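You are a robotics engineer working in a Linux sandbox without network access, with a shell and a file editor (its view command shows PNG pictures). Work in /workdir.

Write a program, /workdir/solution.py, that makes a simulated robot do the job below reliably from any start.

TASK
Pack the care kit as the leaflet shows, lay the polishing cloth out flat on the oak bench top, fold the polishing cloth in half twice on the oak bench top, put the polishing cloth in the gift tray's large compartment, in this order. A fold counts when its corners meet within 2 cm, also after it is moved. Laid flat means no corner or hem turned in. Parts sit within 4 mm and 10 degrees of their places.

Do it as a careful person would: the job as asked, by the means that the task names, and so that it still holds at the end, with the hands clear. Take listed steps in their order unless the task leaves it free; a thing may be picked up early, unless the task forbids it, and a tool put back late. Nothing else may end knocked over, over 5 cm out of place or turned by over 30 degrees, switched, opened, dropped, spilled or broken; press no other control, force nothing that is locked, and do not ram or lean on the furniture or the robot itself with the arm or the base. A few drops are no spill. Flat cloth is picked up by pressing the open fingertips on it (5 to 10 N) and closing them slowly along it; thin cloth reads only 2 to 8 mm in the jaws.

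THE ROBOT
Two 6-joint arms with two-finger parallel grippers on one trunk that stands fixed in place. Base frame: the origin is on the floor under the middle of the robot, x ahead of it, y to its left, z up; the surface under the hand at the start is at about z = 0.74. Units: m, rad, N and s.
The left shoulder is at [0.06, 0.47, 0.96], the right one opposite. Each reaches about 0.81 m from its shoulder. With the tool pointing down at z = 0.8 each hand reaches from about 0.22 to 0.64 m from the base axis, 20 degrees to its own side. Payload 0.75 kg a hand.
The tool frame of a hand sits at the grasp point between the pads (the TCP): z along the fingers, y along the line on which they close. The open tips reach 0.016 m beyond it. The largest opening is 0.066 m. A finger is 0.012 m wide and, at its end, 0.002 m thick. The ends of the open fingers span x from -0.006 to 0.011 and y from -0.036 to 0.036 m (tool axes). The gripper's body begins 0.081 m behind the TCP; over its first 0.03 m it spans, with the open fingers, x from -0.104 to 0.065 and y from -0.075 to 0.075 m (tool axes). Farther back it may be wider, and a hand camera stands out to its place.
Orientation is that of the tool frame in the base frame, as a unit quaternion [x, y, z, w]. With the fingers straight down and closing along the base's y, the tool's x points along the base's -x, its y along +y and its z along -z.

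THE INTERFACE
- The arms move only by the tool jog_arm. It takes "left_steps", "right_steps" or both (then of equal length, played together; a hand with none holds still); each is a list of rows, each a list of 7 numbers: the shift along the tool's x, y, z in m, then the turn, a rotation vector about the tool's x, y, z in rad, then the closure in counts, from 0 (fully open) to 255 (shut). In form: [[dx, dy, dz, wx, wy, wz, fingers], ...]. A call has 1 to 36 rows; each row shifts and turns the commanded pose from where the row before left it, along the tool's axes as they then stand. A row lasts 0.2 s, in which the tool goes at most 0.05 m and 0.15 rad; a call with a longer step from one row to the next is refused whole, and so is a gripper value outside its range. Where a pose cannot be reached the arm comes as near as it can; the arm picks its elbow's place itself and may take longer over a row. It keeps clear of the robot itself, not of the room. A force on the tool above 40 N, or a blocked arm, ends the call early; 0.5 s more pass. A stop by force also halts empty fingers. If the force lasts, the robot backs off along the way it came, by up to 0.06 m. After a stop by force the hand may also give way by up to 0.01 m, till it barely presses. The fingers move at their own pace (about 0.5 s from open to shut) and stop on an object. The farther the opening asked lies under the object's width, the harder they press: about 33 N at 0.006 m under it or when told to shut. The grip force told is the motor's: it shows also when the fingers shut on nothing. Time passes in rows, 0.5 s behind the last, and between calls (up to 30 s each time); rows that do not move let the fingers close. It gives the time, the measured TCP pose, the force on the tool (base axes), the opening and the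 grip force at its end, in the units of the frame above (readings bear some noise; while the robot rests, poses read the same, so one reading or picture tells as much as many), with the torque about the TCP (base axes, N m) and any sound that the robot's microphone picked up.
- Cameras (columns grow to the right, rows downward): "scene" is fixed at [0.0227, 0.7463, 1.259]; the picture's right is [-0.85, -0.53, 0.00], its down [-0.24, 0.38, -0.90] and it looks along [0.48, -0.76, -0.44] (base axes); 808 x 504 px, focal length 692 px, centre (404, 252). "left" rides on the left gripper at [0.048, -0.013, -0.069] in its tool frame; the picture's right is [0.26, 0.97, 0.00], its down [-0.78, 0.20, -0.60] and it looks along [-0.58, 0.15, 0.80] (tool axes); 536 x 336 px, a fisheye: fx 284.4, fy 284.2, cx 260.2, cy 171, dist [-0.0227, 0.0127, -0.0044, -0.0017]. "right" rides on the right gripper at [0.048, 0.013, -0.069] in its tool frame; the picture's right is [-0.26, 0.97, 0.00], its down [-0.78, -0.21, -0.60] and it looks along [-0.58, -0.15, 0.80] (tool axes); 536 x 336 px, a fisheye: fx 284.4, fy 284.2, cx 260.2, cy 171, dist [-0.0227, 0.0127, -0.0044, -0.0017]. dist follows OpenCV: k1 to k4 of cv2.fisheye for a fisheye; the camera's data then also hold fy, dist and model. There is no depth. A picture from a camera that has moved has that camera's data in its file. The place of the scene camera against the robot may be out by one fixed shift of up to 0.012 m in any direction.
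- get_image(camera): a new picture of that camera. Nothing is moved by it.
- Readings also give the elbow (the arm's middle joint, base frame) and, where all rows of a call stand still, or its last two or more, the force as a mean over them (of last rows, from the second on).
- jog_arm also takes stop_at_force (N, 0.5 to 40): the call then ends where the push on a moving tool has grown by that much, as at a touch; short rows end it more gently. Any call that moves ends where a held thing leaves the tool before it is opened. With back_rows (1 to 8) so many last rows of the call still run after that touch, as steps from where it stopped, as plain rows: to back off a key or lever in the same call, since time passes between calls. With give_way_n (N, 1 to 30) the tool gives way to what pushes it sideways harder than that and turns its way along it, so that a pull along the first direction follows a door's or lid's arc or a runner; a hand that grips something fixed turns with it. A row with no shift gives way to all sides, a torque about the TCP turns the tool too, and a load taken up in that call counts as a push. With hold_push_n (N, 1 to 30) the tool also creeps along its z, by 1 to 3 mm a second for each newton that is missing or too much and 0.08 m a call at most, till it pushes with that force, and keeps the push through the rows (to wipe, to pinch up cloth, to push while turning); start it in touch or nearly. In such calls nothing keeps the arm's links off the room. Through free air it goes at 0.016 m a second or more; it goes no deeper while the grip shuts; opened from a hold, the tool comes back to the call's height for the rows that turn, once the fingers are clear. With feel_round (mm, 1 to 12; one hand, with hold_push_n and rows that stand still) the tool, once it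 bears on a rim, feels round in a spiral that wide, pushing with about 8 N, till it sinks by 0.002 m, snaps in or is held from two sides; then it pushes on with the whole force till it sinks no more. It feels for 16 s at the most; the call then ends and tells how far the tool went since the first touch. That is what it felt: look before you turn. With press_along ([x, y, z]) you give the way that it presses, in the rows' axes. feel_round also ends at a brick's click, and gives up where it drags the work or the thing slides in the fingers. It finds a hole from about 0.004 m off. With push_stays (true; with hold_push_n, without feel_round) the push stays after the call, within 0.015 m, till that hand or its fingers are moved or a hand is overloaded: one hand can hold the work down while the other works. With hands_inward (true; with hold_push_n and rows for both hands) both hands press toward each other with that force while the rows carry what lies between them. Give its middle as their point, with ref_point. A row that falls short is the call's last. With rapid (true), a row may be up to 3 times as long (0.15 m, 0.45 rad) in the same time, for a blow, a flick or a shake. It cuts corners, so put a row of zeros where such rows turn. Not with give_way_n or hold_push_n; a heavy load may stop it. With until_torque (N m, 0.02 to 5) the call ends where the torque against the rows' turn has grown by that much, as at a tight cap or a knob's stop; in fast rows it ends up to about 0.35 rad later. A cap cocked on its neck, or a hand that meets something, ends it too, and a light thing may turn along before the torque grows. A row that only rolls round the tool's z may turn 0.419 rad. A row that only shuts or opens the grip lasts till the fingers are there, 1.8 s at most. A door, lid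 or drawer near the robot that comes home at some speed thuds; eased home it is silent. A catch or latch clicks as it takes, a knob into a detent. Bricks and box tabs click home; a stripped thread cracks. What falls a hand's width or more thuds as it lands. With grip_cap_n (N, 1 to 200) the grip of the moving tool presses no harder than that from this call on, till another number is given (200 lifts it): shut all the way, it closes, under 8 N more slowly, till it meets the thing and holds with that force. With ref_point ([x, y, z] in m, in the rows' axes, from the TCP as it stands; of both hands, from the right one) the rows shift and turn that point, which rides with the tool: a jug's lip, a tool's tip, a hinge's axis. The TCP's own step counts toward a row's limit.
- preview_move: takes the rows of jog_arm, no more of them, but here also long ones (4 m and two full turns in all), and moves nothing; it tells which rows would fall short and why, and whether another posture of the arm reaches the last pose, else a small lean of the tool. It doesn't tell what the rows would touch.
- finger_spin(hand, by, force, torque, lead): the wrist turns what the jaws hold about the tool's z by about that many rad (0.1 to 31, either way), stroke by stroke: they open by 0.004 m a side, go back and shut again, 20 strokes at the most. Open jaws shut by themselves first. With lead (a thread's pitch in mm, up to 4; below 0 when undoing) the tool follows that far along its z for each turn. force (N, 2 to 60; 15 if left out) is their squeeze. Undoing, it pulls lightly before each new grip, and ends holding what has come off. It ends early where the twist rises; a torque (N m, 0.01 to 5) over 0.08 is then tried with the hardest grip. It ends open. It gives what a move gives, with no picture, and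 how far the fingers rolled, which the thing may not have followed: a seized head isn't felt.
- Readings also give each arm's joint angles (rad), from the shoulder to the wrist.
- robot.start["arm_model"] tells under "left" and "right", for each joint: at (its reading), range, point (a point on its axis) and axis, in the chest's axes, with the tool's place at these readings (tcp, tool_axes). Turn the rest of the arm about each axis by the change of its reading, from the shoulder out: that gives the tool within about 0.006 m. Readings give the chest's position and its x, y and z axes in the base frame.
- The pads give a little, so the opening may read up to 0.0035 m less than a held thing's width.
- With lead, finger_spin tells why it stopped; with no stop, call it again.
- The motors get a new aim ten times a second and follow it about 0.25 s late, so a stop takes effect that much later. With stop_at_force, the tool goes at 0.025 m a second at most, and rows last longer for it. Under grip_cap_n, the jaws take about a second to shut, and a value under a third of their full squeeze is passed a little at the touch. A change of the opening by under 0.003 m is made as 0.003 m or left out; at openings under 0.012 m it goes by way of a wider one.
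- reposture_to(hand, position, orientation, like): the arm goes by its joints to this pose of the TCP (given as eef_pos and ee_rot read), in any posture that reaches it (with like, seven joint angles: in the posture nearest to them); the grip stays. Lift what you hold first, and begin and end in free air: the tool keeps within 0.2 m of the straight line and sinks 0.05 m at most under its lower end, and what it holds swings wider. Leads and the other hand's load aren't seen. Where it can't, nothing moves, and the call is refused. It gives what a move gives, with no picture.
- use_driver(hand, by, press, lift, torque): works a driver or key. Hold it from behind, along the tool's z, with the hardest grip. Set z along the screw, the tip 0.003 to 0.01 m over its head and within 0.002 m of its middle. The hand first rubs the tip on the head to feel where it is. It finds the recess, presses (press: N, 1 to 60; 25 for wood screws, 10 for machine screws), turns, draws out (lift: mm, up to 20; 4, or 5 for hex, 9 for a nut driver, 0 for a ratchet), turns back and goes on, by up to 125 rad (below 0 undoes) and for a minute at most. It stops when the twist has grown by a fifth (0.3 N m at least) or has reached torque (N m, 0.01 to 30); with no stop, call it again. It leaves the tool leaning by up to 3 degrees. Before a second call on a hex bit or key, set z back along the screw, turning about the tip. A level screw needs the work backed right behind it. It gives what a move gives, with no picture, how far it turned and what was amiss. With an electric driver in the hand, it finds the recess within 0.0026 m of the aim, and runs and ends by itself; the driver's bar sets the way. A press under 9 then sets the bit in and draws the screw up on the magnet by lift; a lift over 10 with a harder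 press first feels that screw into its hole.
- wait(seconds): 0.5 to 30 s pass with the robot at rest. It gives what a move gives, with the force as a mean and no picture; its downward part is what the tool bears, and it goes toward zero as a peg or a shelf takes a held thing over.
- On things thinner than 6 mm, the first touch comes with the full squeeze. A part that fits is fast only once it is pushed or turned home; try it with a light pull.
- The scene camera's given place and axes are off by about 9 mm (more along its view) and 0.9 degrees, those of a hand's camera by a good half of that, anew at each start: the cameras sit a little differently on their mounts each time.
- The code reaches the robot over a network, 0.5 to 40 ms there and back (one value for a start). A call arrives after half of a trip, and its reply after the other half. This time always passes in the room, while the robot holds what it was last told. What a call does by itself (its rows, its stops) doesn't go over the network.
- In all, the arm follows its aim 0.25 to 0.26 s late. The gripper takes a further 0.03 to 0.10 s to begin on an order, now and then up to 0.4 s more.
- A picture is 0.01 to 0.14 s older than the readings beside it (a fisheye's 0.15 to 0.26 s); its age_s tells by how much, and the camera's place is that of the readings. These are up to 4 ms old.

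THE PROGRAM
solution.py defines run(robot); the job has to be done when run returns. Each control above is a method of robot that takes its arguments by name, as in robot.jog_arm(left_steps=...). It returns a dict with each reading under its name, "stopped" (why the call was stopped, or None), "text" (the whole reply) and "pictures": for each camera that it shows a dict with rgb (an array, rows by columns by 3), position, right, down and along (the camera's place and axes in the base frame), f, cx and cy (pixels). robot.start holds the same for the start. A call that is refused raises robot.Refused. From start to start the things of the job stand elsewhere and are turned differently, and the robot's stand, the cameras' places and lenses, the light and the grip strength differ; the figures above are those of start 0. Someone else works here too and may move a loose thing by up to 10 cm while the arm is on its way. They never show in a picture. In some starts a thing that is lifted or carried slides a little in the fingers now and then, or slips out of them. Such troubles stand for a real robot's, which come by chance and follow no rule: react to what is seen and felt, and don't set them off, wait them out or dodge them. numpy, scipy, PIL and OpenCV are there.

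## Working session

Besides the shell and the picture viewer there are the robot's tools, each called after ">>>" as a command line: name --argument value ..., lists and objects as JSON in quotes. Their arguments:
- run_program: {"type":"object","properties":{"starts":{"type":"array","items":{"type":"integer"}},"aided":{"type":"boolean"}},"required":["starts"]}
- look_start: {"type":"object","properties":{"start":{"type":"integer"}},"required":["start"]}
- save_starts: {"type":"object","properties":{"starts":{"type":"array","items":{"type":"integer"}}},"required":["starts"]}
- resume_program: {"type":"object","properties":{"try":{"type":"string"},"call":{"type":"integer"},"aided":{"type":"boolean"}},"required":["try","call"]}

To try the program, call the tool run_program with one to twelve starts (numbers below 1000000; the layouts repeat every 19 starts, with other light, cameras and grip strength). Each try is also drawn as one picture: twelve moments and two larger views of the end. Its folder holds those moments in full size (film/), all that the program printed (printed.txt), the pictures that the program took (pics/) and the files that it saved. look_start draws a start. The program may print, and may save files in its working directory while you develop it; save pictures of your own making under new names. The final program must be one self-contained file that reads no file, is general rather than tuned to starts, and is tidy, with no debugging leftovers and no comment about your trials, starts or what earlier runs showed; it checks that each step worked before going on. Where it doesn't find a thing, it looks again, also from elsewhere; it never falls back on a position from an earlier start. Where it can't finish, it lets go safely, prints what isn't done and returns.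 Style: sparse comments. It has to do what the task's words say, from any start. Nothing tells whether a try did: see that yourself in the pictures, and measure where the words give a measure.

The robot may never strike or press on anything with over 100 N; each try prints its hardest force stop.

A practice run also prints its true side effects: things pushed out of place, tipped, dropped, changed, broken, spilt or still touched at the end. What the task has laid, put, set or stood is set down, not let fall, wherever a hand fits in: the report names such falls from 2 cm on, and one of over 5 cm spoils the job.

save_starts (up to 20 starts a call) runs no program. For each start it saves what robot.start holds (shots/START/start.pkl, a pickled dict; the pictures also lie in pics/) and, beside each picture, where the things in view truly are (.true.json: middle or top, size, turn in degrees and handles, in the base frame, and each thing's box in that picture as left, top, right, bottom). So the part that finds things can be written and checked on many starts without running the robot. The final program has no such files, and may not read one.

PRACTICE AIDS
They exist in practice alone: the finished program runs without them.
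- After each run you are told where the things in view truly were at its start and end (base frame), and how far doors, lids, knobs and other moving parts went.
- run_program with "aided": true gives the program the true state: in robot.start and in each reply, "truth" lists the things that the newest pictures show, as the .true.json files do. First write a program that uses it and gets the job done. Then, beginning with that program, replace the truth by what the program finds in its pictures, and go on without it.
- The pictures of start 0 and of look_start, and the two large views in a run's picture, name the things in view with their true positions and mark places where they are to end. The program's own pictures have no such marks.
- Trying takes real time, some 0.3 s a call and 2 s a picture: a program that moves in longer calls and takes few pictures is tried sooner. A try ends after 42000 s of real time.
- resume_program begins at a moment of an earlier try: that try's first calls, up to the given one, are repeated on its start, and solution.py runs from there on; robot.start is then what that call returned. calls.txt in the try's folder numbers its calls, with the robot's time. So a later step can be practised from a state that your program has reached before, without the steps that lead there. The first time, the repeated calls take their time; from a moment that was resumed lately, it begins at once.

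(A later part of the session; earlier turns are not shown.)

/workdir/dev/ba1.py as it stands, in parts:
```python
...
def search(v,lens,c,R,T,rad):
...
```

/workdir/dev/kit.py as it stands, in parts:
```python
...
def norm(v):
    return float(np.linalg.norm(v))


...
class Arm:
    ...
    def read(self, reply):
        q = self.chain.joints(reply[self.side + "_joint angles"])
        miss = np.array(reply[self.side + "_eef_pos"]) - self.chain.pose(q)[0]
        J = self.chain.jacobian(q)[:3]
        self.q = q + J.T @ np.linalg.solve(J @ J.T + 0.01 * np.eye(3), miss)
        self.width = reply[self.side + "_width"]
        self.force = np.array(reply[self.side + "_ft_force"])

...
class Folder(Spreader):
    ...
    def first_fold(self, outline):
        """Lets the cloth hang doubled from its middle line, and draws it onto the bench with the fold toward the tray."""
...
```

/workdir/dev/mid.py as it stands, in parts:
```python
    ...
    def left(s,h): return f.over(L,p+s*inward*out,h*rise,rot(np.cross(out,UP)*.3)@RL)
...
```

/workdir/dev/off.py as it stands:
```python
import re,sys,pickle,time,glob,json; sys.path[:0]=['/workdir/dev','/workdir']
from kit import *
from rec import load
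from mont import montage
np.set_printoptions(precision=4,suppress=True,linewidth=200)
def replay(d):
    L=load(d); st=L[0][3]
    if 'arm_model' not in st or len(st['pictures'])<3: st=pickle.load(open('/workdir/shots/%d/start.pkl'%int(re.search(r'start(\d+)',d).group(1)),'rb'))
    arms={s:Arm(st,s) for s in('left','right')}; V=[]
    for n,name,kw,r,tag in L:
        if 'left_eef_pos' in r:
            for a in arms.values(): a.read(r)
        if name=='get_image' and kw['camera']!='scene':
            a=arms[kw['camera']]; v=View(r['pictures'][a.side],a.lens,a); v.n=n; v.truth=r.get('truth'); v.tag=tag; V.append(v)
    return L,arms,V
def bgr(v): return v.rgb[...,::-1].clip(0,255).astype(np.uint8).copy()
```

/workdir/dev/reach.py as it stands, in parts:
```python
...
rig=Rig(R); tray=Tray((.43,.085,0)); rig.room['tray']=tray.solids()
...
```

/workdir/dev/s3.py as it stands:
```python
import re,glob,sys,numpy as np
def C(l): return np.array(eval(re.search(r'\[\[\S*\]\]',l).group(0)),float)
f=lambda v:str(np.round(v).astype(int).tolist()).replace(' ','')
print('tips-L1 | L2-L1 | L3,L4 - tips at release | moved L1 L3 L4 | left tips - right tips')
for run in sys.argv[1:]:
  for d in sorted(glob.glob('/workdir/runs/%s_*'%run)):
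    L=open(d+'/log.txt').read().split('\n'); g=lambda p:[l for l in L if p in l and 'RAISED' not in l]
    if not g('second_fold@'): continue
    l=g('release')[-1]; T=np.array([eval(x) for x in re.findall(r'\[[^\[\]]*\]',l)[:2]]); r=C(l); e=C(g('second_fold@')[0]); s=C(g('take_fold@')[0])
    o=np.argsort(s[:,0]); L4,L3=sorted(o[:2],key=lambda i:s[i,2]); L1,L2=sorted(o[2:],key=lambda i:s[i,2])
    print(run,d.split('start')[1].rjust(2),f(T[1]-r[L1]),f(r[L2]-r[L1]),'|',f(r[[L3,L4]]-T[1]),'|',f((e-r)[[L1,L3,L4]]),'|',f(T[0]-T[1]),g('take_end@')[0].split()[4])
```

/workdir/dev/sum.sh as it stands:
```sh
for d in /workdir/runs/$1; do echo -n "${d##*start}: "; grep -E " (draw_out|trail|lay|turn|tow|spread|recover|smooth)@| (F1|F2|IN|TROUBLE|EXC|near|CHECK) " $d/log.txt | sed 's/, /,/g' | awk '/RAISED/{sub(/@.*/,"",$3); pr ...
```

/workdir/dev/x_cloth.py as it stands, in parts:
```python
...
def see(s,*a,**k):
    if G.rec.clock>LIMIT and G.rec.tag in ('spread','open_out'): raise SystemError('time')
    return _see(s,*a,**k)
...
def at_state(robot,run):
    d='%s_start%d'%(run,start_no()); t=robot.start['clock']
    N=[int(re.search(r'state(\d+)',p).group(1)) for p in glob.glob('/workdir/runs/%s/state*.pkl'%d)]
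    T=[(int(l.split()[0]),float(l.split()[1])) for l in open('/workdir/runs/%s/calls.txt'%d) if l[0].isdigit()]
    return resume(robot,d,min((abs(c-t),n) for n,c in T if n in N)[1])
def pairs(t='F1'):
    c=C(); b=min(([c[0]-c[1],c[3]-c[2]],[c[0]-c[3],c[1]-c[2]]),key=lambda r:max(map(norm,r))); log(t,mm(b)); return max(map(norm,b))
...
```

>>> run_program --starts '[0,2,4,6,10,12,14,16,18,13,15,17]' --aided true

```text
start 0: the program ran to its end; ended at 481 s after 246 calls; force stops 0; side effects: care basket was pushed out of place; picture: runs/107_start0/film.png
truly, at the start (base frame, m): silver dip jar middle [0.445, 0.251, 0.772], turned 136.0 degrees; gem wash bottle middle [0.594, 0.18, 0.755], turned -173.0 degrees; rouge stick middle [0.316, 0.266, 0.78], turned 77.0 degrees; polish stick middle [0.387, 0.24, 0.78], turned 2.0 degrees; buffing block middle [0.367, 0.295, 0.771], turned 167.0 degrees; polishing cloth middle [0.572, -0.428, 0.759], its own corners [[0.676, -0.353, 0.781], [0.496, -0.334, 0.745], [0.464, -0.491, 0.745], [0.646, -0.5, 0.747]], 40% lying open; oak bench top top [0.645, 0.085, 0.74], turned -90.0 degrees; gift tray's large compartment top [0.396, 0.085, 0.745], turned -90.0 degrees; care goods board middle [0.44, 0.265, 0.744], turned -90.0 degrees; gift tray middle [0.43, 0.085, 0.753], turned -90.0 degrees; care kit leaflet middle [0.77, 0.198, 0.873], turned -87.0 degrees
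truly, at the end (base frame, m): silver dip jar middle [0.445, 0.251, 0.772], turned 136.0 degrees; gem wash bottle middle [0.594, 0.18, 0.755], turned -173.0 degrees; rouge stick middle [0.316, 0.266, 0.78], turned 77.0 degrees; polish stick middle [0.387, 0.24, 0.78], turned 2.0 degrees; buffing block middle [0.367, 0.295, 0.771], turned 167.0 degrees; polishing cloth middle [0.405, 0.067, 0.752], its own corners [[0.325, 0.003, 0.746], [0.414, 0.164, 0.757], [0.339, -0.02, 0.749], [0.308, 0.02, 0.752]], 31% lying open; oak bench top top [0.645, 0.085, 0.74], turned -90.0 degrees; gift tray's large compartment top [0.396, 0.085, 0.745], turned -90.0 degrees; gift tray middle [0.43, 0.085, 0.753], turned -90.0 degrees; care goods board middle [0.44, 0.265, 0.744], turned -90.0 degrees

start 2: the program ran to its end; ended at 471 s after 242 calls; force stops 0; side effects: care basket was pushed out of place; picture: runs/107_start2/film.png
truly, at the start (base frame, m): silver dip jar middle [0.404, 0.24, 0.772], turned 163.0 degrees; gem wash bottle middle [0.562, 0.265, 0.786], turned -90.0 degrees; rouge stick middle [0.507, 0.265, 0.78], turned -90.0 degrees; polish stick middle [0.352, 0.351, 0.75], turned -180.0 degrees; buffing block middle [0.305, 0.242, 0.771], turned -4.0 degrees; polishing cloth middle [0.484, -0.341, 0.759], its own corners [[0.559, -0.238, 0.781], [0.382, -0.275, 0.745], [0.4, -0.434, 0.745], [0.576, -0.387, 0.747]], 41% lying open; oak bench top top [0.645, 0.085, 0.74], turned -90.0 degrees; gift tray's large compartment top [0.396, 0.085, 0.745], turned -90.0 degrees; gift tray middle [0.43, 0.085, 0.753], turned -90.0 degrees; care goods board middle [0.44, 0.265, 0.744], turned -90.0 degrees; small basket middle [0.48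, -0.34, 0.77], turned -84.0 degrees
truly, at the end (base frame, m): silver dip jar middle [0.404, 0.24, 0.772], turned 163.0 degrees; gem wash bottle middle [0.562, 0.265, 0.786], turned -90.0 degrees; rouge stick middle [0.507, 0.265, 0.78], turned -90.0 degrees; polish stick middle [0.352, 0.351, 0.75], turned -180.0 degrees; buffing block middle [0.305, 0.242, 0.771], turned -4.0 degrees; polishing cloth middle [0.407, 0.096, 0.751], its own corners [[0.36, 0.029, 0.747], [0.342, 0.021, 0.762], [0.347, 0.036, 0.748], [0.372, 0.022, 0.748]], 28% lying open; oak bench top top [0.645, 0.085, 0.74], turned -90.0 degrees; gift tray's large compartment top [0.396, 0.085, 0.745], turned -90.0 degrees; gift tray middle [0.43, 0.085, 0.753], turned -90.0 degrees; care goods board middle [0.44, 0.265, 0.744], turned -90.0 degrees; care kit leaflet middle [0.791, 0.133, 0.873], turned -92.0 degrees; teal t-shirt middle [0.627, 0.63, 0.766], its own corners (two of the hem, then the upper outer ends) [[0.604, 0.685, 0.746], [0.651, 0.66, 0.742], [0.593, 0.621, 0.741], [0.773, 0.632, 0.747]], the middle of its top edge [0.665, 0.591, 0.742], 20% lying open

start 4: the program ran to its end; ended at 563 s after 280 calls; force stops 0; side effects: care basket was pushed out of place; picture: runs/107_start4/film.png
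truly, at the start (base frame, m): silver dip jar middle [0.443, 0.265, 0.772], turned -90.0 degrees; gem wash bottle middle [0.636, 0.238, 0.755], turned 85.0 degrees; rouge stick middle [0.386, 0.287, 0.78], turned -91.0 degrees; polish stick middle [0.538, 0.344, 0.75], turned -180.0 degrees; buffing block middle [0.326, 0.265, 0.771], turned -90.0 degrees; polishing cloth middle [0.523, -0.386, 0.759], its own corners [[0.632, -0.319, 0.781], [0.454, -0.287, 0.745], [0.411, -0.441, 0.745], [0.592, -0.463, 0.747]], 40% lying open; oak bench top top [0.645, 0.085, 0.74], turned -90.0 degrees; gift tray's large compartment top [0.396, 0.085, 0.745], turned -90.0 degrees; gift tray middle [0.43, 0.085, 0.753], turned -90.0 degrees; care goods board middle [0.44, 0.265, 0.744], turned -90.0 degrees; small basket middle [0.52, -0.384, 0.77], turned -106.0 degrees
truly, at the end (base frame, m): silver dip jar middle [0.443, 0.265, 0.772], turned -90.0 degrees; gem wash bottle middle [0.636, 0.238, 0.755], turned 85.0 degrees; rouge stick middle [0.386, 0.287, 0.78], turned -91.0 degrees; polish stick middle [0.538, 0.344, 0.75], turned -180.0 degrees; buffing block middle [0.326, 0.265, 0.771], turned -90.0 degrees; polishing cloth middle [0.394, 0.08, 0.751], its own corners [[0.324, 0.007, 0.747], [0.317, 0.026, 0.751], [0.357, -0.004, 0.75], [0.334, 0.021, 0.748]], 27% lying open; oak bench top top [0.645, 0.085, 0.74], turned -90.0 degrees; gift tray's large compartment top [0.395, 0.085, 0.745], turned -90.0 degrees; gift tray middle [0.43, 0.085, 0.753], turned -90.0 degrees; care goods board middle [0.44, 0.265, 0.744], turned -90.0 degrees

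start 6: the program ran to its end; ended at 496 s after 247 calls; force stops 0; side effects: care basket was pushed out of place; picture: runs/107_start6/film.png
truly, at the start (base frame, m): silver dip jar middle [0.398, 0.268, 0.772], turned -91.0 degrees; gem wash bottle middle [0.582, 0.235, 0.757], turned -102.0 degrees; rouge stick middle [0.452, 0.318, 0.772], turned 114.0 degrees; polish stick middle [0.323, 0.208, 0.768], turned 129.0 degrees; buffing block middle [0.283, 0.32, 0.768], turned -52.0 degrees; polishing cloth middle [0.525, -0.379, 0.759], its own corners [[0.608, -0.282, 0.781], [0.429, -0.306, 0.745], [0.435, -0.466, 0.745], [0.614, -0.431, 0.747]], 40% lying open; oak bench top top [0.595, 0.085, 0.74], turned -90.0 degrees; gift tray's large compartment top [0.346, 0.085, 0.745], turned -90.0 degrees; gift tray middle [0.38, 0.085, 0.753], turned -90.0 degrees; care goods board middle [0.394, 0.268, 0.744], turned -91.0 degrees; care kit leaflet middle [0.736, 0.131, 0.873], turned -79.0 degrees; small basket middle [0.522, -0.378, 0.77], turned -88.0 degrees
truly, at the end (base frame, m): silver dip jar middle [0.398, 0.268, 0.772], turned -91.0 degrees; gem wash bottle middle [0.582, 0.235, 0.757], turned -102.0 degrees; rouge stick middle [0.452, 0.318, 0.772], turned 114.0 degrees; polish stick middle [0.323, 0.208, 0.768], turned 129.0 degrees; buffing block middle [0.283, 0.32, 0.768], turned -52.0 degrees; polishing cloth middle [0.43, -0.184, 0.744], its own corners [[0.571, -0.055, 0.741], [0.357, -0.107, 0.752], [0.334, -0.347, 0.741], [0.349, -0.089, 0.741]], 53% lying open; oak bench top top [0.595, 0.085, 0.74], turned -90.0 degrees; gift tray's large compartment top [0.346, 0.085, 0.745], turned -90.0 degrees; gift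 tray middle [0.38, 0.085, 0.753], turned -90.0 degrees; care goods board middle [0.394, 0.268, 0.744], turned -91.0 degrees; small basket middle [0.714, -0.482, 0.77], turned -90.0 degrees; care kit leaflet middle [0.736, 0.131, 0.873], turned -79.0 degrees; teal t-shirt middle [0.577, 0.63, 0.766], its own corners (two of the hem, then the upper outer ends) [[0.554, 0.685, 0.746], [0.601, 0.66, 0.742], [0.543, 0.621, 0.741], [0.723, 0.632, 0.747]], the middle of its top edge [0.615, 0.591, 0.742], 20% lying open

start 10: the program ran to its end; ended at 530 s after 272 calls; force stops 0; side effects: care basket was pushed out of place; picture: runs/107_start10/film.png
truly, at the start (base frame, m): silver dip jar middle [0.447, 0.243, 0.772], turned -78.0 degrees; gem wash bottle middle [0.627, 0.261, 0.756], turned 88.0 degrees; rouge stick middle [0.301, 0.342, 0.75], turned 0.0 degrees; polish stick middle [0.315, 0.206, 0.77], turned 113.0 degrees; buffing block middle [0.326, 0.265, 0.771], turned -90.0 degrees; polishing cloth middle [0.592, -0.406, 0.759], its own corners [[0.633, -0.285, 0.781], [0.475, -0.374, 0.745], [0.54, -0.52, 0.745], [0.694, -0.422, 0.747]], 40% lying open; oak bench top top [0.645, 0.085, 0.74], turned -90.0 degrees; gift tray's large compartment top [0.396, 0.085, 0.745], turned -90.0 degrees; care goods board middle [0.44, 0.265, 0.744], turned -90.0 degrees; gift tray middle [0.43, 0.085, 0.753], turned -90.0 degrees
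truly, at the end (base frame, m): silver dip jar middle [0.447, 0.243, 0.772], turned -78.0 degrees; gem wash bottle middle [0.627, 0.261, 0.756], turned 88.0 degrees; rouge stick middle [0.301, 0.342, 0.75], turned 0.0 degrees; polish stick middle [0.315, 0.206, 0.77], turned 112.0 degrees; buffing block middle [0.326, 0.265, 0.771], turned -90.0 degrees; polishing cloth middle [0.401, 0.076, 0.75], its own corners [[0.338, 0.016, 0.746], [0.364, -0.006, 0.75], [0.33, 0.005, 0.747], [0.345, 0.002, 0.746]], 29% lying open; oak bench top top [0.645, 0.085, 0.74], turned -90.0 degrees; gift tray's large compartment top [0.395, 0.085, 0.745], turned -90.0 degrees; gift tray middle [0.43, 0.085, 0.753], turned -90.0 degrees; care goods board middle [0.44, 0.265, 0.744], turned -90.0 degrees; care kit leaflet middle [0.75, 0.059, 0.873], turned -93.0 degrees

start 12: the program ran to its end; ended at 605 s after 306 calls; force stops 0; side effects: care basket was pushed out of place; picture: runs/107_start12/film.png
truly, at the start (base frame, m): silver dip jar middle [0.455, 0.251, 0.772], turned -118.0 degrees; gem wash bottle middle [0.636, 0.231, 0.755], turned -93.0 degrees; rouge stick middle [0.391, 0.206, 0.769], turned 108.0 degrees; polish stick middle [0.277, 0.283, 0.772], turned 47.0 degrees; buffing block middle [0.34, 0.315, 0.768], turned -17.0 degrees; polishing cloth middle [0.513, -0.402, 0.759], its own corners [[0.621, -0.333, 0.781], [0.442, -0.305, 0.745], [0.402, -0.459, 0.745], [0.583, -0.478, 0.747]], 41% lying open; oak bench top top [0.645, 0.085, 0.74], turned -90.0 degrees; gift tray's large compartment top [0.396, 0.085, 0.745], turned -90.0 degrees; care goods board middle [0.44, 0.265, 0.744], turned -90.0 degrees; gift tray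 middle [0.43, 0.085, 0.753], turned -90.0 degrees; small basket middle [0.51, -0.4, 0.77], turned -105.0 degrees
truly, at the end (base frame, m): silver dip jar middle [0.455, 0.251, 0.772], turned -118.0 degrees; gem wash bottle middle [0.636, 0.231, 0.755], turned -93.0 degrees; rouge stick middle [0.391, 0.206, 0.769], turned 108.0 degrees; polish stick middle [0.277, 0.283, 0.772], turned 47.0 degrees; buffing block middle [0.34, 0.316, 0.768], turned -17.0 degrees; polishing cloth middle [0.401, 0.084, 0.751], its own corners [[0.362, 0.011, 0.746], [0.35, 0.019, 0.761], [0.342, -0.008, 0.747], [0.342, 0.013, 0.746]], 29% lying open; oak bench top top [0.645, 0.085, 0.74], turned -90.0 degrees; gift tray's large compartment top [0.395, 0.085, 0.745], turned -90.0 degrees; gift tray middle [0.43, 0.085, 0.753], turned -90.0 degrees; care goods board middle [0.44, 0.265, 0.744], turned -90.0 degrees; care kit leaflet middle [0.792, 0.108, 0.873], turned -100.0 degrees

start 14: the program ran to its end; ended at 534 s after 272 calls; force stops 0; side effects: care basket was pushed out of place; picture: runs/107_start14/film.png
truly, at the start (base frame, m): silver dip jar middle [0.396, 0.267, 0.772], turned -87.0 degrees; gem wash bottle middle [0.567, 0.206, 0.755], turned 38.0 degrees; rouge stick middle [0.412, 0.22, 0.772], turned -92.0 degrees; polish stick middle [0.295, 0.251, 0.78], turned 23.0 degrees; buffing block middle [0.489, 0.278, 0.771], turned -87.0 degrees; polishing cloth middle [0.67, -0.454, 0.759], its own corners [[0.745, -0.351, 0.781], [0.568, -0.389, 0.745], [0.587, -0.548, 0.745], [0.763, -0.5, 0.747]], 39% lying open; oak bench top top [0.595, 0.085, 0.74], turned -90.0 degrees; gift tray's large compartment top [0.346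, 0.085, 0.745], turned -90.0 degrees; care goods board middle [0.393, 0.267, 0.744], turned -87.0 degrees; gift tray middle [0.38, 0.085, 0.753], turned -90.0 degrees; care kit leaflet middle [0.716, 0.157, 0.873], turned -87.0 degrees
truly, at the end (base frame, m): silver dip jar middle [0.396, 0.267, 0.772], turned -87.0 degrees; gem wash bottle middle [0.567, 0.206, 0.755], turned 38.0 degrees; rouge stick middle [0.412, 0.22, 0.772], turned -92.0 degrees; polish stick middle [0.295, 0.251, 0.78], turned 23.0 degrees; buffing block middle [0.489, 0.278, 0.771], turned -87.0 degrees; polishing cloth middle [0.467, -0.227, 0.742], its own corners [[0.6, -0.373, 0.741], [0.589, -0.107, 0.749], [0.375, -0.091, 0.753], [0.405, -0.357, 0.747]], 86% lying open; oak bench top top [0.595, 0.085, 0.74], turned -90.0 degrees; gift tray's large compartment top [0.346, 0.085, 0.745], turned -90.0 degrees; small basket middle [0.71, -0.485, 0.77], turned -91.0 degrees; care goods board middle [0.393, 0.267, 0.744], turned -87.0 degrees; gift tray middle [0.38, 0.085, 0.753], turned -90.0 degrees; care kit leaflet middle [0.716, 0.157, 0.873], turned -87.0 degrees

start 16: the program ran to its end; ended at 482 s after 235 calls; force stops 0; side effects: care basket was pushed out of place; picture: runs/107_start16/film.png
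truly, at the start (base frame, m): silver dip jar middle [0.446, 0.282, 0.772], turned -124.0 degrees; gem wash bottle middle [0.578, 0.291, 0.786], turned -110.0 degrees; rouge stick middle [0.343, 0.338, 0.75], turned 179.0 degrees; polish stick middle [0.526, 0.342, 0.75], turned 180.0 degrees; buffing block middle [0.306, 0.265, 0.771], turned 180.0 degrees; polishing cloth middle [0.532, -0.412, 0.759], its own corners [[0.575, -0.292, 0.781], [0.416, -0.378, 0.745], [0.477, -0.525, 0.745], [0.633, -0.431, 0.747]], 40% lying open; oak bench top top [0.645, 0.085, 0.74], turned -90.0 degrees; gift tray's large compartment top [0.396, 0.085, 0.745], turned -90.0 degrees; gift tray middle [0.43, 0.085, 0.753], turned -90.0 degrees; care goods board middle [0.444, 0.26, 0.744], turned -90.0 degrees; small basket middle [0.528, -0.413, 0.77], turned -67.0 degrees; care kit leaflet middle [0.76, -0.011, 0.873], turned -91.0 degrees
truly, at the end (base frame, m): silver dip jar middle [0.446, 0.282, 0.772], turned -124.0 degrees; gem wash bottle middle [0.578, 0.291, 0.786], turned -110.0 degrees; rouge stick middle [0.343, 0.338, 0.75], turned 179.0 degrees; polish stick middle [0.526, 0.342, 0.75], turned 180.0 degrees; buffing block middle [0.306, 0.265, 0.771], turned 180.0 degrees; polishing cloth middle [0.448, -0.169, 0.748], its own corners [[0.364, -0.129, 0.741], [0.369, -0.244, 0.743], [0.609, -0.273, 0.747], [0.362, -0.201, 0.741]], 45% lying open; oak bench top top [0.645, 0.085, 0.74], turned -90.0 degrees; gift tray's large compartment top [0.396, 0.087, 0.745], turned -91.0 degrees; small basket middle [0.719, -0.473, 0.77], turned -90.0 degrees; care kit leaflet middle [0.76, -0.011, 0.873], turned -91.0 degrees; care goods board middle [0.444, 0.26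, 0.744], turned -90.0 degrees; gift tray middle [0.431, 0.087, 0.753], turned -91.0 degrees

start 18: the program ran to its end; ended at 489 s after 260 calls; force stops 0; side effects: care basket was pushed out of place; picture: runs/107_start18/film.png
truly, at the start (base frame, m): silver dip jar middle [0.404, 0.25, 0.772], turned -83.0 degrees; gem wash bottle middle [0.462, 0.25, 0.786], turned 39.0 degrees; rouge stick middle [0.344, 0.35, 0.75], turned -1.0 degrees; polish stick middle [0.411, 0.314, 0.772], turned 106.0 degrees; buffing block middle [0.3, 0.213, 0.764], turned 91.0 degrees; polishing cloth middle [0.632, -0.434, 0.759], its own corners [[0.709, -0.332, 0.781], [0.531, -0.367, 0.745], [0.547, -0.526, 0.745], [0.723, -0.481, 0.747]], 41% lying open; oak bench top top [0.645, 0.085, 0.74], turned -90.0 degrees; gift tray's large compartment top [0.396, 0.085, 0.745], turned -90.0 degrees; care goods board middle [0.44, 0.265, 0.744], turned -90.0 degrees; gift tray middle [0.43, 0.085, 0.753], turned -90.0 degrees
truly, at the end (base frame, m): silver dip jar middle [0.404, 0.25, 0.772], turned -83.0 degrees; gem wash bottle middle [0.462, 0.25, 0.786], turned 39.0 degrees; rouge stick middle [0.344, 0.35, 0.75], turned -1.0 degrees; polish stick middle [0.411, 0.314, 0.772], turned 106.0 degrees; buffing block middle [0.3, 0.213, 0.764], turned 91.0 degrees; polishing cloth middle [0.428, -0.183, 0.742], its own corners [[0.57, -0.327, 0.741], [0.546, -0.074, 0.757], [0.293, -0.046, 0.744], [0.292, -0.319, 0.745]], 100% lying open; oak bench top top [0.645, 0.085, 0.74], turned -90.0 degrees; gift tray's large compartment top [0.396, 0.085, 0.745], turned -90.0 degrees; gift tray middle [0.43, 0.085, 0.753], turned -90.0 degrees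; care goods board middle [0.44, 0.265, 0.744], turned -90.0 degrees; care kit leaflet middle [0.777, 0.204, 0.873], turned -95.0 degrees; teal t-shirt middle [0.627, 0.63, 0.766], its own corners (two of the hem, then the upper outer ends) [[0.604, 0.685, 0.746], [0.651, 0.66, 0.742], [0.593, 0.621, 0.741], [0.773, 0.632, 0.747]], the middle of its top edge [0.665, 0.591, 0.742], 20% lying open

start 13: the program ran to its end; ended at 502 s after 254 calls; force stops 0; side effects: care basket was pushed out of place; picture: runs/107_start13/film.png
truly, at the start (base frame, m): silver dip jar middle [0.489, 0.235, 0.772], turned 81.0 degrees; gem wash bottle middle [0.398, 0.267, 0.786], turned -148.0 degrees; rouge stick middle [0.336, 0.341, 0.75], turned 180.0 degrees; polish stick middle [0.285, 0.35, 0.75], turned 6.0 degrees; buffing block middle [0.326, 0.265, 0.771], turned -90.0 degrees; polishing cloth middle [0.705, -0.418, 0.759], its own corners [[0.786, -0.319, 0.781], [0.607, -0.347, 0.745], [0.616, -0.507, 0.745], [0.795, -0.469, 0.747]], 40% lying open; oak bench top top [0.645, 0.085, 0.74], turned -90.0 degrees; gift tray's large compartment top [0.396, 0.085, 0.745], turned -90.0 degrees; gift tray middle [0.43, 0.085, 0.753], turned -90.0 degrees; care goods board middle [0.44, 0.265, 0.744], turned -90.0 degrees
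truly, at the end (base frame, m): silver dip jar middle [0.489, 0.235, 0.772], turned 81.0 degrees; gem wash bottle middle [0.398, 0.267, 0.786], turned -148.0 degrees; rouge stick middle [0.336, 0.341, 0.75], turned 180.0 degrees; polish stick middle [0.285, 0.35, 0.75], turned 6.0 degrees; buffing block middle [0.326, 0.265, 0.771], turned -90.0 degrees; polishing cloth middle [0.4, 0.081, 0.75], its own corners [[0.335, 0.018, 0.746], [0.332, 0.013, 0.764], [0.332, 0.01, 0.751], [0.341, 0.021, 0.747]], 26% lying open; oak bench top top [0.645, 0.085, 0.74], turned -90.0 degrees; gift tray's large compartment top [0.396, 0.087, 0.745], turned -90.0 degrees; gift tray middle [0.43, 0.087, 0.753], turned -90.0 degrees; care goods board middle [0.44, 0.265, 0.744], turned -90.0 degrees; care kit leaflet middle [0.751, 0.112, 0.873], turned -101.0 degrees; teal t-shirt middle [0.627, 0.63, 0.766], its own corners (two of the hem, then the upper outer ends) [[0.604, 0.685, 0.746], [0.651, 0.66, 0.742], [0.593, 0.621, 0.741], [0.773, 0.632, 0.747]], the middle of its top edge [0.665, 0.591, 0.742], 20% lying open

start 15: the program ran to its end; ended at 489 s after 240 calls; force stops 0; side effects: care basket was pushed out of place; picture: runs/107_start15/film.png
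truly, at the start (base frame, m): silver dip jar middle [0.51, 0.313, 0.769], turned 91.0 degrees; gem wash bottle middle [0.389, 0.298, 0.786], turned 175.0 degrees; rouge stick middle [0.514, 0.249, 0.78], turned 118.0 degrees; polish stick middle [0.433, 0.285, 0.78], turned -125.0 degrees; buffing block middle [0.267, 0.323, 0.751], turned -74.0 degrees; polishing cloth middle [0.49, -0.396, 0.759], its own corners [[0.601, -0.333, 0.781], [0.424, -0.295, 0.745], [0.375, -0.447, 0.745], [0.555, -0.476, 0.747]], 40% lying open; oak bench top top [0.645, 0.085, 0.74], turned -90.0 degrees; gift tray's large compartment top [0.396, 0.085, 0.745], turned -90.0 degrees; care goods board middle [0.443, 0.276, 0.744], turned -99.0 degrees; gift tray middle [0.43, 0.085, 0.753], turned -90.0 degrees; small basket middle [0.487, -0.394, 0.77], turned -108.0 degrees; care kit leaflet middle [0.792, 0.153, 0.873], turned -107.0 degrees
truly, at the end (base frame, m): silver dip jar middle [0.51, 0.313, 0.769], turned 91.0 degrees; gem wash bottle middle [0.389, 0.298, 0.786], turned 175.0 degrees; rouge stick middle [0.514, 0.249, 0.78], turned 118.0 degrees; polish stick middle [0.433, 0.285, 0.78], turned -125.0 degrees; buffing block middle [0.267, 0.323, 0.751], turned -74.0 degrees; polishing cloth middle [0.402, 0.083, 0.75], its own corners [[0.347, 0.002, 0.746], [0.339, 0.014, 0.752], [0.351, 0.007, 0.752], [0.355, 0.004, 0.748]], 27% lying open; oak bench top top [0.645, 0.085, 0.74], turned -90.0 degrees; gift tray's large compartment top [0.396, 0.085, 0.745], turned -90.0 degrees; gift tray middle [0.43, 0.085, 0.753], turned -90.0 degrees; care goods board middle [0.443, 0.276, 0.744], turned -99.0 degrees; care kit leaflet middle [0.792, 0.153, 0.873], turned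 -107.0 degrees

start 17: the program ran to its end; ended at 369 s after 196 calls; force stops 0; side effects: care basket was pushed out of place; picture: runs/107_start17/film.png
truly, at the start (base frame, m): silver dip jar middle [0.481, 0.285, 0.772], turned -170.0 degrees; gem wash bottle middle [0.542, 0.253, 0.786], turned 158.0 degrees; rouge stick middle [0.394, 0.254, 0.78], turned 77.0 degrees; polish stick middle [0.351, 0.206, 0.77], turned -150.0 degrees; buffing block middle [0.337, 0.291, 0.771], turned -96.0 degrees; polishing cloth middle [0.512, -0.339, 0.759], its own corners [[0.617, -0.265, 0.781], [0.437, -0.245, 0.745], [0.404, -0.401, 0.745], [0.586, -0.412, 0.747]], 40% lying open; oak bench top top [0.645, 0.085, 0.74], turned -90.0 degrees; gift tray's large compartment top [0.396, 0.085, 0.745], turned -90.0 degrees; care goods board middle [0.44, 0.265, 0.744], turned -90.0 degrees; gift tray middle [0.43, 0.085, 0.753], turned -90.0 degrees; small basket middle [0.509, -0.337, 0.77], turned -102.0 degrees
truly, at the end (base frame, m): silver dip jar middle [0.481, 0.285, 0.772], turned -170.0 degrees; gem wash bottle middle [0.542, 0.253, 0.786], turned 158.0 degrees; rouge stick middle [0.394, 0.254, 0.78], turned 77.0 degrees; polish stick middle [0.351, 0.206, 0.77], turned -150.0 degrees; buffing block middle [0.337, 0.291, 0.771], turned -96.0 degrees; polishing cloth middle [0.402, -0.132, 0.743], its own corners [[0.545, -0.198, 0.741], [0.291, -0.152, 0.741], [0.27, -0.194, 0.746], [0.54, -0.195, 0.744]], 50% lying open; oak bench top top [0.645, 0.085, 0.74], turned -90.0 degrees; gift tray's large compartment top [0.396, 0.085, 0.745], turned -90.0 degrees; gift tray middle [0.43, 0.085, 0.753], turned -90.0 degrees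; care goods board middle [0.44, 0.265, 0.744], turned -90.0 degrees
```

```bash
cd /workdir/dev; sh sum.sh '107_*'; python3 s3.py 107; python3 s4.py 107
```

```text
0: draw_out43 u42 u42 w99 lay99 smooth99 w00 FLAT.00(140,t265) {166  F1 [[-4,2,-3],[-8,-2,-2]]} u49 {207  F2 [[-134,113,0],[-28,-12,2],[17,12,9]] 182 182} u30 {225  near right tray 3} {234  IN [[14,-23,3],[-17,17,6],[89,161,11]] 199 199} {234  TROUBLE the hand has no room at the cloth} recover31 recover31 recover31 !spread {246  EXC SystemError('time') [('run',47),('spread',2093),('see',7)]} 
10: draw_out34 u35 u35 w98 lay98 smooth98 w98 u98 FLAT.98(164,t306) {190  F1 [[-15,-2,-1],[-27,27,-8]]} u53 {231  F2 [[13,-1,1],[30,21,2],[9,-9,3]] 37 37} u27 {258  IN [[6,-15,0],[-9,-10,1],[25,-23,3]] 36 36} {260  near right tray 3} {261  near right tray 3} {272  IN [[7,-14,0],[-8,-11,1],[26,-22,4]] 36 36} 
12: draw_out39 u39 u39 u39 u40 w98 lay98 w99 smooth00 u92 w00 w00 FLAT.00(200,t386) {226  F1 [[11,22,-7],[9,9,-1]]} u51 {267  F2 [[-8,-20,0],[7,-24,15],[-2,-4,18]] 25 29} u28 {294  IN [[-20,2,0],[-18,-19,4],[-11,9,18]] 29 32} {296  near right tray 3} {297  near right tray 3} {306  IN [[-20,2,0],[-20,-19,1],[-12,8,15]] 28 31} 
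13: draw_out43 u43 u43 u43 w99 lay99 smooth00 w99 FLAT.99(152,t295) {178  F1 [[0,-4,-5],[-6,6,-8]]} u51 {219  F2 [[1,7,4],[1,2,23],[-5,10,36]] 11 38} u26 {244  IN [[6,3,1],[-3,-3,21],[5,2,35]] 11 35} {254  IN [[6,3,1],[-3,-8,5],[-3,-5,18]] 14 21} 
14: draw_out40 u39 u40 w85 lay85 w88 w88 w88 w88 w84 lay84 w87 w86 w86 w86 w86 lay86 !spread {272  EXC SystemError('time') [('run',47),('spread',2093),('see',7)]} 
15: draw_out48 u48 w91 lay91 w00 w00 FLAT.00(136,t276) {160  F1 [[6,-5,-3],[-6,-5,-8]]} u50 {201  F2 [[1,8,2],[-4,6,7],[-6,0,12]] 11 15} u26 {228  IN [[8,2,2],[5,5,7],[-7,13,9]] 19 20} {230  near right tray 3} {231  near right tray 3} {240  IN [[8,2,2],[-8,12,6],[4,5,6]] 19 19} 
16: draw_out35 u36 u36 u36 u36 w97 lay97 smooth00 smooth99 w00 FLAT.00(176,t340) {200  F1 [[-1,26,-5],[-7,22,-4]]} u49 {227  TROUBLE the cloth's far hem is out of sight} trail45 recover45 !spread {235  EXC SystemError('time') [('run',47),('spread',2093),('see',7)]} 
17: draw_out48 u50 u49 w90 lay90 w99 w98 smooth99 u99 FLAT.99(170,t312) {196  F1 [[5,-3,-3],[21,42,-5]]} 
18: draw_out44 u43 w99 lay99 smooth00 smooth00 smooth00 w00 w99 smooth99 w00 lay00 smooth00 smooth00 w00 w00 smooth00 !spread {260  EXC SystemError('time') [('run',47),('spread',2093),('see',7)]} 
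2: draw_out44 u43 w98 lay98 smooth99 smooth00 w00 FLAT.00(136,t261) {162  F1 [[-10,-8,-7],[-4,13,-23]]} u48 {203  F2 [[8,10,0],[-10,-7,12],[2,-8,26]] 25 32} u27 {230  IN [[12,-5,1],[-12,8,3],[-15,-5,20]] 27 33} {232  near right tray 3} {233  near right tray 3} {242  IN [[-13,7,1],[12,-7,1],[-18,-8,15]] 30 33} 
4: draw_out39 u38 u39 u39 u39 u40 w98 lay98 smooth98 smooth98 w98 FLAT.98(176,t345) {200  F1 [[14,-1,0],[13,-25,-3]]} u51 {241  F2 [[-12,7,2],[7,29,5],[-18,-2,11]] 40 40} u29 {259  near right tray 3} {268  IN [[10,14,1],[33,-11,3],[-2,24,9]] 49 50} {270  near right tray 3} {271  near right tray 3} {280  IN [[10,14,1],[33,-11,3],[-7,19,4]] 50 50} 
6: draw_out39 u40 w99 lay99 w99 FLAT.99(116,t230) {142  F1 [[10,24,-8],[3,4,-3]]} u50 {169  TROUBLE the cloth's far hem is out of sight} trail43 recover43 u43 u43 w53 lay53 !spread {247  EXC SystemError('time') [('run',47),('spread',2093),('see',7)]} 
tips-L1 | L2-L1 | L3,L4 - tips at release | moved L1 L3 L4 | left tips - right tips
107  0 [-23,30,11] [-26,-15,2] | [[12,-27,3],[-122,69,-11]] | [[-3,-11,-1],[25,-2,-6],[8,3,-1]] | [7,88,5] w2.3/1.8
107 10 [-10,22,12] [14,1,5] | [[17,-33,1],[23,1,24]] | [[-2,-3,0],[0,-1,-10],[15,-5,-34]] | [3,101,8] w2.4/2.6
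107 12 [-25,5,14] [-8,-21,0] | [[12,-17,11],[21,-36,4]] | [[-1,-2,0],[10,6,-7],[10,5,-3]] | [-4,92,4] w4.4/2.3
107 13 [-21,31,13] [0,7,2] | [[14,-34,8],[12,-30,15]] | [[-2,-12,0],[6,-7,2],[2,-3,8]] | [10,96,7] w2.0/2.3
107 15 [-22,38,12] [0,8,2] | [[10,-31,5],[13,-35,13]] | [[-4,-4,0],[4,-5,-10],[-1,-7,-13]] | [13,92,9] w2.1/2.3
107  2 [-24,24,13] [7,10,1] | [[8,-29,10],[18,-27,23]] | [[-1,-5,1],[5,-7,-10],[7,-10,-9]] | [-12,95,7] w2.7/2.7
107  4 [-15,19,8] [12,-5,-1] | [[14,1,17],[5,-25,7]] | [[2,2,-1],[22,4,-23],[6,-1,-7]] | [-4,93,5] w2.1/2.3
per hand (L,R): touch-mid, asym after pinch (far-near), loop, tilt deg, width | at release, final
107_0  -1 -11  71 -99   3   5   2 |   0  12  80 -99   4  -2  -2 | dx -6
107_10   4 -11  41 -98   2 -26 -27 |  -9  -2  81 -99   3   2   2 | dx -21
107_12   2  -3  58 -100   3  -7  -9 |  -1  -8  74 -100   2 -22 -22 | dx 10
107_13   1  -9  33 -101   2  -5  -6 |  -5   9  46 -101   2   3   4 | dx -3
107_15   5  -0  32 -90   2   5   5 |  -3   4  40 -102   2   4   5 | dx 0
107_16   4 -14  46 -98   2 -19 -22 |  -5   2  68 -98   2 -26 -26 | dx -4
107_17   6 -14  39 -102   2 -42 -42 | -10  12  44 -101   3   7   3 | dx 13
107_2   7  -6  59 -99   2 -18 -13 |  -4  23  51 -99   3   7   8 | dx -7
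107_4   5  15  34 -96   2  26  25 |  -1  -6  72 -96   2  -1   1 | dx 14
107_6  -1  14  44 -97   2  -2  -4 |  -2 -17  77 -97   2 -23 -24 | dx 6
[-0.28  0.68 -0.15  0.21  0.25  0.99  1.  ] [ 4.7 11.2 16.5  2.6  0.4 15.6 15.5]
```

```bash
cd /workdir/dev; grep -E "see@|spread@|take_midline|release" ../runs/107_start17/log.txt | tail -6 | cut -c1-200; cat mk.py; cat > x_r.py <<'EOF'
@guarded
def run(robot):
    f=at_state(robot,'107')['f']; o=f.see(); mv=f.rig.move
    def move(paths,*a,**k):
        mv(paths,*a,**k)
        if f.rig.left.opening==0: pic('left','right','scene')
    f.rig.move=move
    f.first_fold(o); del f.rig.move; f.see(.25); pairs()
EOF
python3 mk.py x_r.py
```

```text
 159  296   see@153  share 0.95 c[432, -190] short 13  w29.7/65.8 [[573,-336,2],[559,-69,26],[300,-57,1],[299,-324,3]] 0.99
 170  312   see@164  share 0.94 c[415, -195] short 19  w29.7/65.8 [[564,-333,2],[541,-73,26],[282,-66,2],[287,-332,3]] 0.99
 170  312  spread@0  share 0.94 c[415, -195] short 19  w29.7/65.8 [[564,-333,2],[541,-73,26],[282,-66,2],[287,-332,3]] 0.99
 181  338   take_midline@170   w2.0/2.7 [[540,-340,2],[522,-72,26],[302,-64,1],[307,-338,3]] 0.86
 185  350   release [300, -75, 15] [529, -76, 12] [[554,-201,1],[299,-156,1],[277,-198,7],[551,-194,4]] 0.48
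 196  369  see@187  share 0.47 c[409, -136] short 83  w25.0/65.5 [[553,-201,1],[299,-155,1],[278,-197,6],[548,-198,4]] 0.50
"""mk.py file : solution.py = head of x_cloth.py + file"""
import sys
open('/workdir/solution.py','w').write(open('/workdir/dev/x_cloth.py').read().split('#MAIN')[0]+open(sys.argv[1]).read())
```

```bash
cd /workdir/dev; cat > s6.py <<'EOF'
"""per start: corner z and shortfall after lay / at flat, F1 result"""
import re,glob,sys,numpy as np
def C(l): return np.array(eval(re.search(r'\[\[\S*\]\]',l).group(0)),float)
f=lambda v:str(np.round(v).astype(int).tolist()).replace(' ','')
for run in sys.argv[1:]:
  for d in sorted(glob.glob('/workdir/runs/%s_*'%run)):
    L=open(d+'/log.txt').read().split('\n'); g=lambda p:[l for l in L if p in l and 'RAISED' not in l]
    if not g(' F1 '): continue
    s=d.split('/')[-1].replace('start','').ljust(7)
    for l in (g('lay@')[0],g('spread@')[0]):
        c=C(l); s+=' z%s d%s'%(f(c[:,2]),f([np.linalg.norm((c[i]-c[i+2])[:2])-396 for i in (0,1)]))
    print(s,'FL=%d'%np.argmax(c@[1,1,0]),g(' F1 ')[0].split('F1')[1].replace(' ',''),g(' F2 ')[0].split('F2')[1].replace(', ',',') if g(' F2 ') else '')
EOF
python3 s6.py 100 102 106 107
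```

```text
100_0   z[14,2,13,7] d[-12,-16] z[14,2,12,7] d[-10,-15] FL=1 [[5,-2,-8],[-1,2,-12]]  [[21,5,0],[-4,4,2],[9,-4,13]] 25 25
100_10  z[1,28,3,5] d[-2,-58] z[1,25,16,5] d[-6,-28] FL=1 [[18,1,-6],[14,-28,-14]]  [[-44,138,2],[-19,5,6],[-17,9,14]] 145 145
100_11  z[1,1,1,3] d[-3,-21] z[1,1,1,3] d[-2,-18] FL=1 [[8,2,-3],[0,3,-1]]  [[-6,3,3],[10,10,19],[8,7,23]] 17 25
100_14  z[1,2,14,7] d[-16,-17] z[1,2,14,6] d[-13,-17] FL=1 [[6,0,-7],[-7,-2,-13]]  [[-4,-5,1],[-8,-3,2],[-7,-4,10]] 9 13
100_15  z[1,3,9,6] d[-8,-13] z[1,3,9,6] d[-7,-13] FL=1 [[9,3,-4],[-2,-2,-10]]  [[6,4,2],[-8,1,2],[-2,0,14]] 14 15
100_16  z[13,5,12,7] d[-14,-17] z[13,5,11,7] d[-12,-16] FL=1 [[5,-1,-4],[-5,2,-9]]  [[4,0,0],[-4,3,3],[-3,1,15]] 9 17
100_2   z[1,2,7,4] d[-8,-13] z[1,2,8,4] d[-7,-13] FL=1 [[0,2,-3],[0,11,-6]] 
100_3   z[1,2,1,2] d[-4,-11] z[1,2,1,2] d[-3,-11] FL=1 [[5,6,-2],[5,9,-2]]  [[-7,-8,1],[-7,-7,3],[-21,-6,7]] 22 23
100_4   z[1,3,1,10] d[-8,-16] z[1,3,1,10] d[-7,-17] FL=1 [[11,5,-9],[4,0,-3]]  [[0,-9,1],[-9,-5,2],[-13,-11,9]] 17 19
100_9   z[6,4,1,6] d[-3,-16] z[6,4,1,6] d[-1,-14] FL=1 [[6,2,-6],[3,9,-2]]  [[9,1,2],[-7,-1,3],[-4,4,7]] 16 16
102_1   z[1,5,7,13] d[-10,-16] z[1,4,5,13] d[-3,-16] FL=1 [[8,-2,-13],[-1,3,-8]]  [[9,1,2],[-6,4,7],[6,-5,14]] 15 17
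102_10  z[1,3,11,21] d[-8,-31] z[1,3,10,14] d[-4,-19] FL=1 [[9,2,-14],[0,1,-10]]  [[12,-2,0],[-7,-1,4],[3,-5,10]] 19 19
102_12  z[1,1,2,4] d[-1,-18] z[1,1,3,4] d[1,-18] FL=1 [[11,1,-3],[8,0,-4]]  [[-11,-3,0],[10,15,6],[-5,10,13]] 28 28
102_13  z[1,1,11,11] d[-5,-19] z[1,1,7,11] d[-1,-17] FL=1 [[23,-1,-11],[9,-16,-3]] 
102_17  z[1,19,2,6] d[-4,-23] z[1,18,1,6] d[-4,-18] FL=1 [[3,-1,-6],[4,10,-2]]  [[-5,0,2],[7,12,8],[-3,19,14]] 19 24
102_4   z[12,18,1,6] d[-6,-43] z[13,16,1,6] d[-4,-23] FL=1 [[13,2,-9],[6,3,-1]]  [[-9,1,2],[15,11,16],[-10,12,28]] 26 32
102_5   z[1,1,1,5] d[-6,-67] z[1,2,1,6] d[-5,-10] FL=1 [[3,0,-5],[0,0,-2]]  [[5,5,2],[-3,2,2],[-2,-2,11]] 10 13
102_7   z[1,1,10,25] d[-8,-36] z[2,1,8,14] d[-4,-13] FL=1 [[11,6,-13],[-1,2,-9]]  [[-15,-7,1],[-21,-8,4],[-8,-3,9]] 22 23
102_8   z[1,10,10,12] d[-9,-67] z[1,10,10,12] d[-8,-22] FL=1 [[14,6,-12],[-3,0,-14]]  [[4,-7,2],[-11,-4,3],[-9,-1,19]] 15 22
106_0   z[1,2,15,4] d[-15,-18] z[1,3,11,4] d[-7,-14] FL=1 [[4,11,-4],[-6,11,-9]]  [[15,0,1],[-11,-11,4],[1,2,16]] 28 28
106_1   z[3,1,1,8] d[-38,-35] z[1,2,1,5] d[-1,-15] FL=1 [[-4,-5,-6],[-8,4,-1]]  [[2,9,5],[6,11,16],[4,6,16]] 13 20
106_10  z[1,3,5,7] d[-3,-23] z[1,3,4,7] d[-3,-20] FL=1 [[15,9,-9],[34,20,0]] 
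106_11  z[1,1,1,2] d[-6,-9] z[1,1,1,2] d[-4,-9] FL=1 [[-5,-5,-1],[-10,4,-2]]  [[5,6,1],[0,6,13],[4,7,17]] 8 19
106_2   z[20,28,1,4] d[-105,-71] z[1,26,3,2] d[-1,-32] FL=1 [[21,5,-1],[43,22,-13]] 
106_3   z[1,4,3,7] d[-9,-13] z[1,5,1,7] d[-3,-15] FL=1 [[0,-3,-7],[-1,3,0]] 
106_4   z[1,29,1,9] d[-5,-50] z[1,16,1,8] d[-3,-20] FL=1 [[13,7,-8],[2,2,-1]]  [[5,1,6],[-11,-1,9],[-8,6,26]] 16 28
106_5   z[6,2,1,6] d[-7,-29] z[7,3,2,6] d[-6,-13] FL=1 [[1,-4,-7],[-10,14,-5]] 
106_6   z[5,1,11,7] d[-9,-34] z[3,1,10,7] d[-5,-32] FL=1 [[9,5,-7],[13,18,-12]]  [[-9,-2,1],[1,-14,4],[-15,-5,13]] 18 20
106_7   z[1,2,2,3] d[-13,-98] z[1,18,4,3] d[-4,-16] FL=1 [[-4,-3,-2],[-8,5,-6]]  [[3,7,2],[4,-5,13],[0,2,28]] 12 28
106_8   z[1,2,2,4] d[-6,-13] z[1,2,2,2] d[-3,-13] FL=1 [[6,7,-5],[0,4,-3]]  [[-8,-2,5],[9,3,19],[-4,2,24]] 18 24
106_9   z[1,1,7,4] d[-4,-10] z[1,1,6,4] d[-3,-11] FL=1 [[-2,-4,-4],[-10,4,-5]]  [[2,6,2],[5,12,3],[3,12,6]] 13 14
107_0   z[1,1,1,5] d[-7,-9] z[1,1,1,4] d[-4,-8] FL=1 [[-4,2,-3],[-8,-2,-2]]  [[-134,113,0],[-28,-12,2],[17,12,9]] 182 182
107_10  z[1,2,9,4] d[-6,-16] z[1,2,9,4] d[-6,-18] FL=1 [[-15,-2,-1],[-27,27,-8]]  [[13,-1,1],[30,21,2],[9,-9,3]] 37 37
107_12  z[1,5,1,9] d[-5,-15] z[1,5,1,9] d[-3,-13] FL=1 [[11,22,-7],[9,9,-1]]  [[-8,-20,0],[7,-24,15],[-2,-4,18]] 25 29
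107_13  z[1,26,6,6] d[-1,-35] z[1,16,7,6] d[1,-18] FL=1 [[0,-4,-5],[-6,6,-8]]  [[1,7,4],[1,2,23],[-5,10,36]] 11 38
107_15  z[1,2,8,2] d[-7,-54] z[1,3,8,1] d[-6,-14] FL=1 [[6,-5,-3],[-6,-5,-8]]  [[1,8,2],[-4,6,7],[-6,0,12]] 11 15
107_16  z[1,2,6,7] d[-7,-23] z[1,4,6,7] d[-5,-9] FL=1 [[-1,26,-5],[-7,22,-4]] 
107_17  z[2,29,1,3] d[-7,-91] z[2,26,2,3] d[-8,-33] FL=1 [[5,-3,-3],[21,42,-5]] 
107_2   z[1,24,16,6] d[-17,-25] z[1,22,11,6] d[-9,-18] FL=1 [[-10,-8,-7],[-4,13,-23]]  [[8,10,0],[-10,-7,12],[2,-8,26]] 25 32
107_4   z[4,10,1,1] d[-9,-27] z[4,10,1,1] d[-7,-27] FL=1 [[14,-1,0],[13,-25,-3]]  [[-12,7,2],[7,29,5],[-18,-2,11]] 40 40
107_6   z[1,3,2,13] d[-6,-15] z[1,3,2,13] d[-3,-16] FL=1 [[10,24,-8],[3,4,-3]] 
```

```bash
cd /workdir/dev; cat sees.py; python3 sees.py 6 107_17:1:6 107_13:1:6 106_4:1:6 106_11:1:6
```

```text
"""sees.py cols run:first:count ... : plan views of the cloth at each see"""
from off import *
import re,tracer
ims=[];lab=[]; cols=int(sys.argv[1]); W=1500
for spec in sys.argv[2:]:
  pat,a,n=spec.split(':'); a=list(map(int,a.split(','))); n=int(n)
  for d in sorted(glob.glob('/workdir/runs/'+pat.replace('_','_start'))):
    L,arms,V=replay(d)
    ctx=tracer.U(open(sorted(glob.glob(d+'/state*.pkl'),key=len)[-1],'rb')).load(); off=ctx[1]; f=ctx[0]['f']
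    for x in f.rig.arms: arms[x.side].errors=x.errors
    plan=Plan(f.spot(-.04,.42)[:2],f.spot(.4,-.02)[:2],.44*cols/W)
    M=[m for m in (re.match(r'\s*(\d+)\s+\d+\s+see@(\d+)',l) for l in open(d+'/log.txt')) if m]
    for m in [m for x in a for m in [m for m in M if int(m.group(2))>=x][:n]]:
            vs=[v for v in V if int(m.group(2))<v.n<=int(m.group(1))]; im=np.zeros(plan.shape+(3,))
            if not vs: continue
            for v in vs+[vs[min(1,len(vs)-1)]]:
                v.update(); c,s=plan.lay(v,.742); im[s]=c[s]
            im=(255*(im.clip(0,230)/230)**.8)[...,::-1].astype(np.uint8).copy()
            for t in v.truth or []:
                if t['name']=='polishing cloth':
                    for i,p in enumerate(t['own_corners']): cv2.circle(im,tuple(plan.cells(v.on_plane(v.pixels(p+off),.742)).astype(int).tolist()),3,[(0,0,255),(0,255,0),(255,255,0),(0,255,255)][i],1)
            for x,y,s in re.findall(r'\((\d+),(-?\d+) a\S+ s(\S+)\)',m.string):
                if float(s)>.3: cv2.drawMarker(im,tuple(plan.cells(np.array([int(x),int(y)])/1000).astype(int).tolist()),(0,0,0),cv2.MARKER_CROSS,5)
            ims.append(np.ascontiguousarray(im.transpose(1,0,2)[::-1,::-1])); lab.append(d.split('start')[1]+':'+m.group(2))
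montage(ims,'/workdir/tmp/m.png',cols,1,lab)
```

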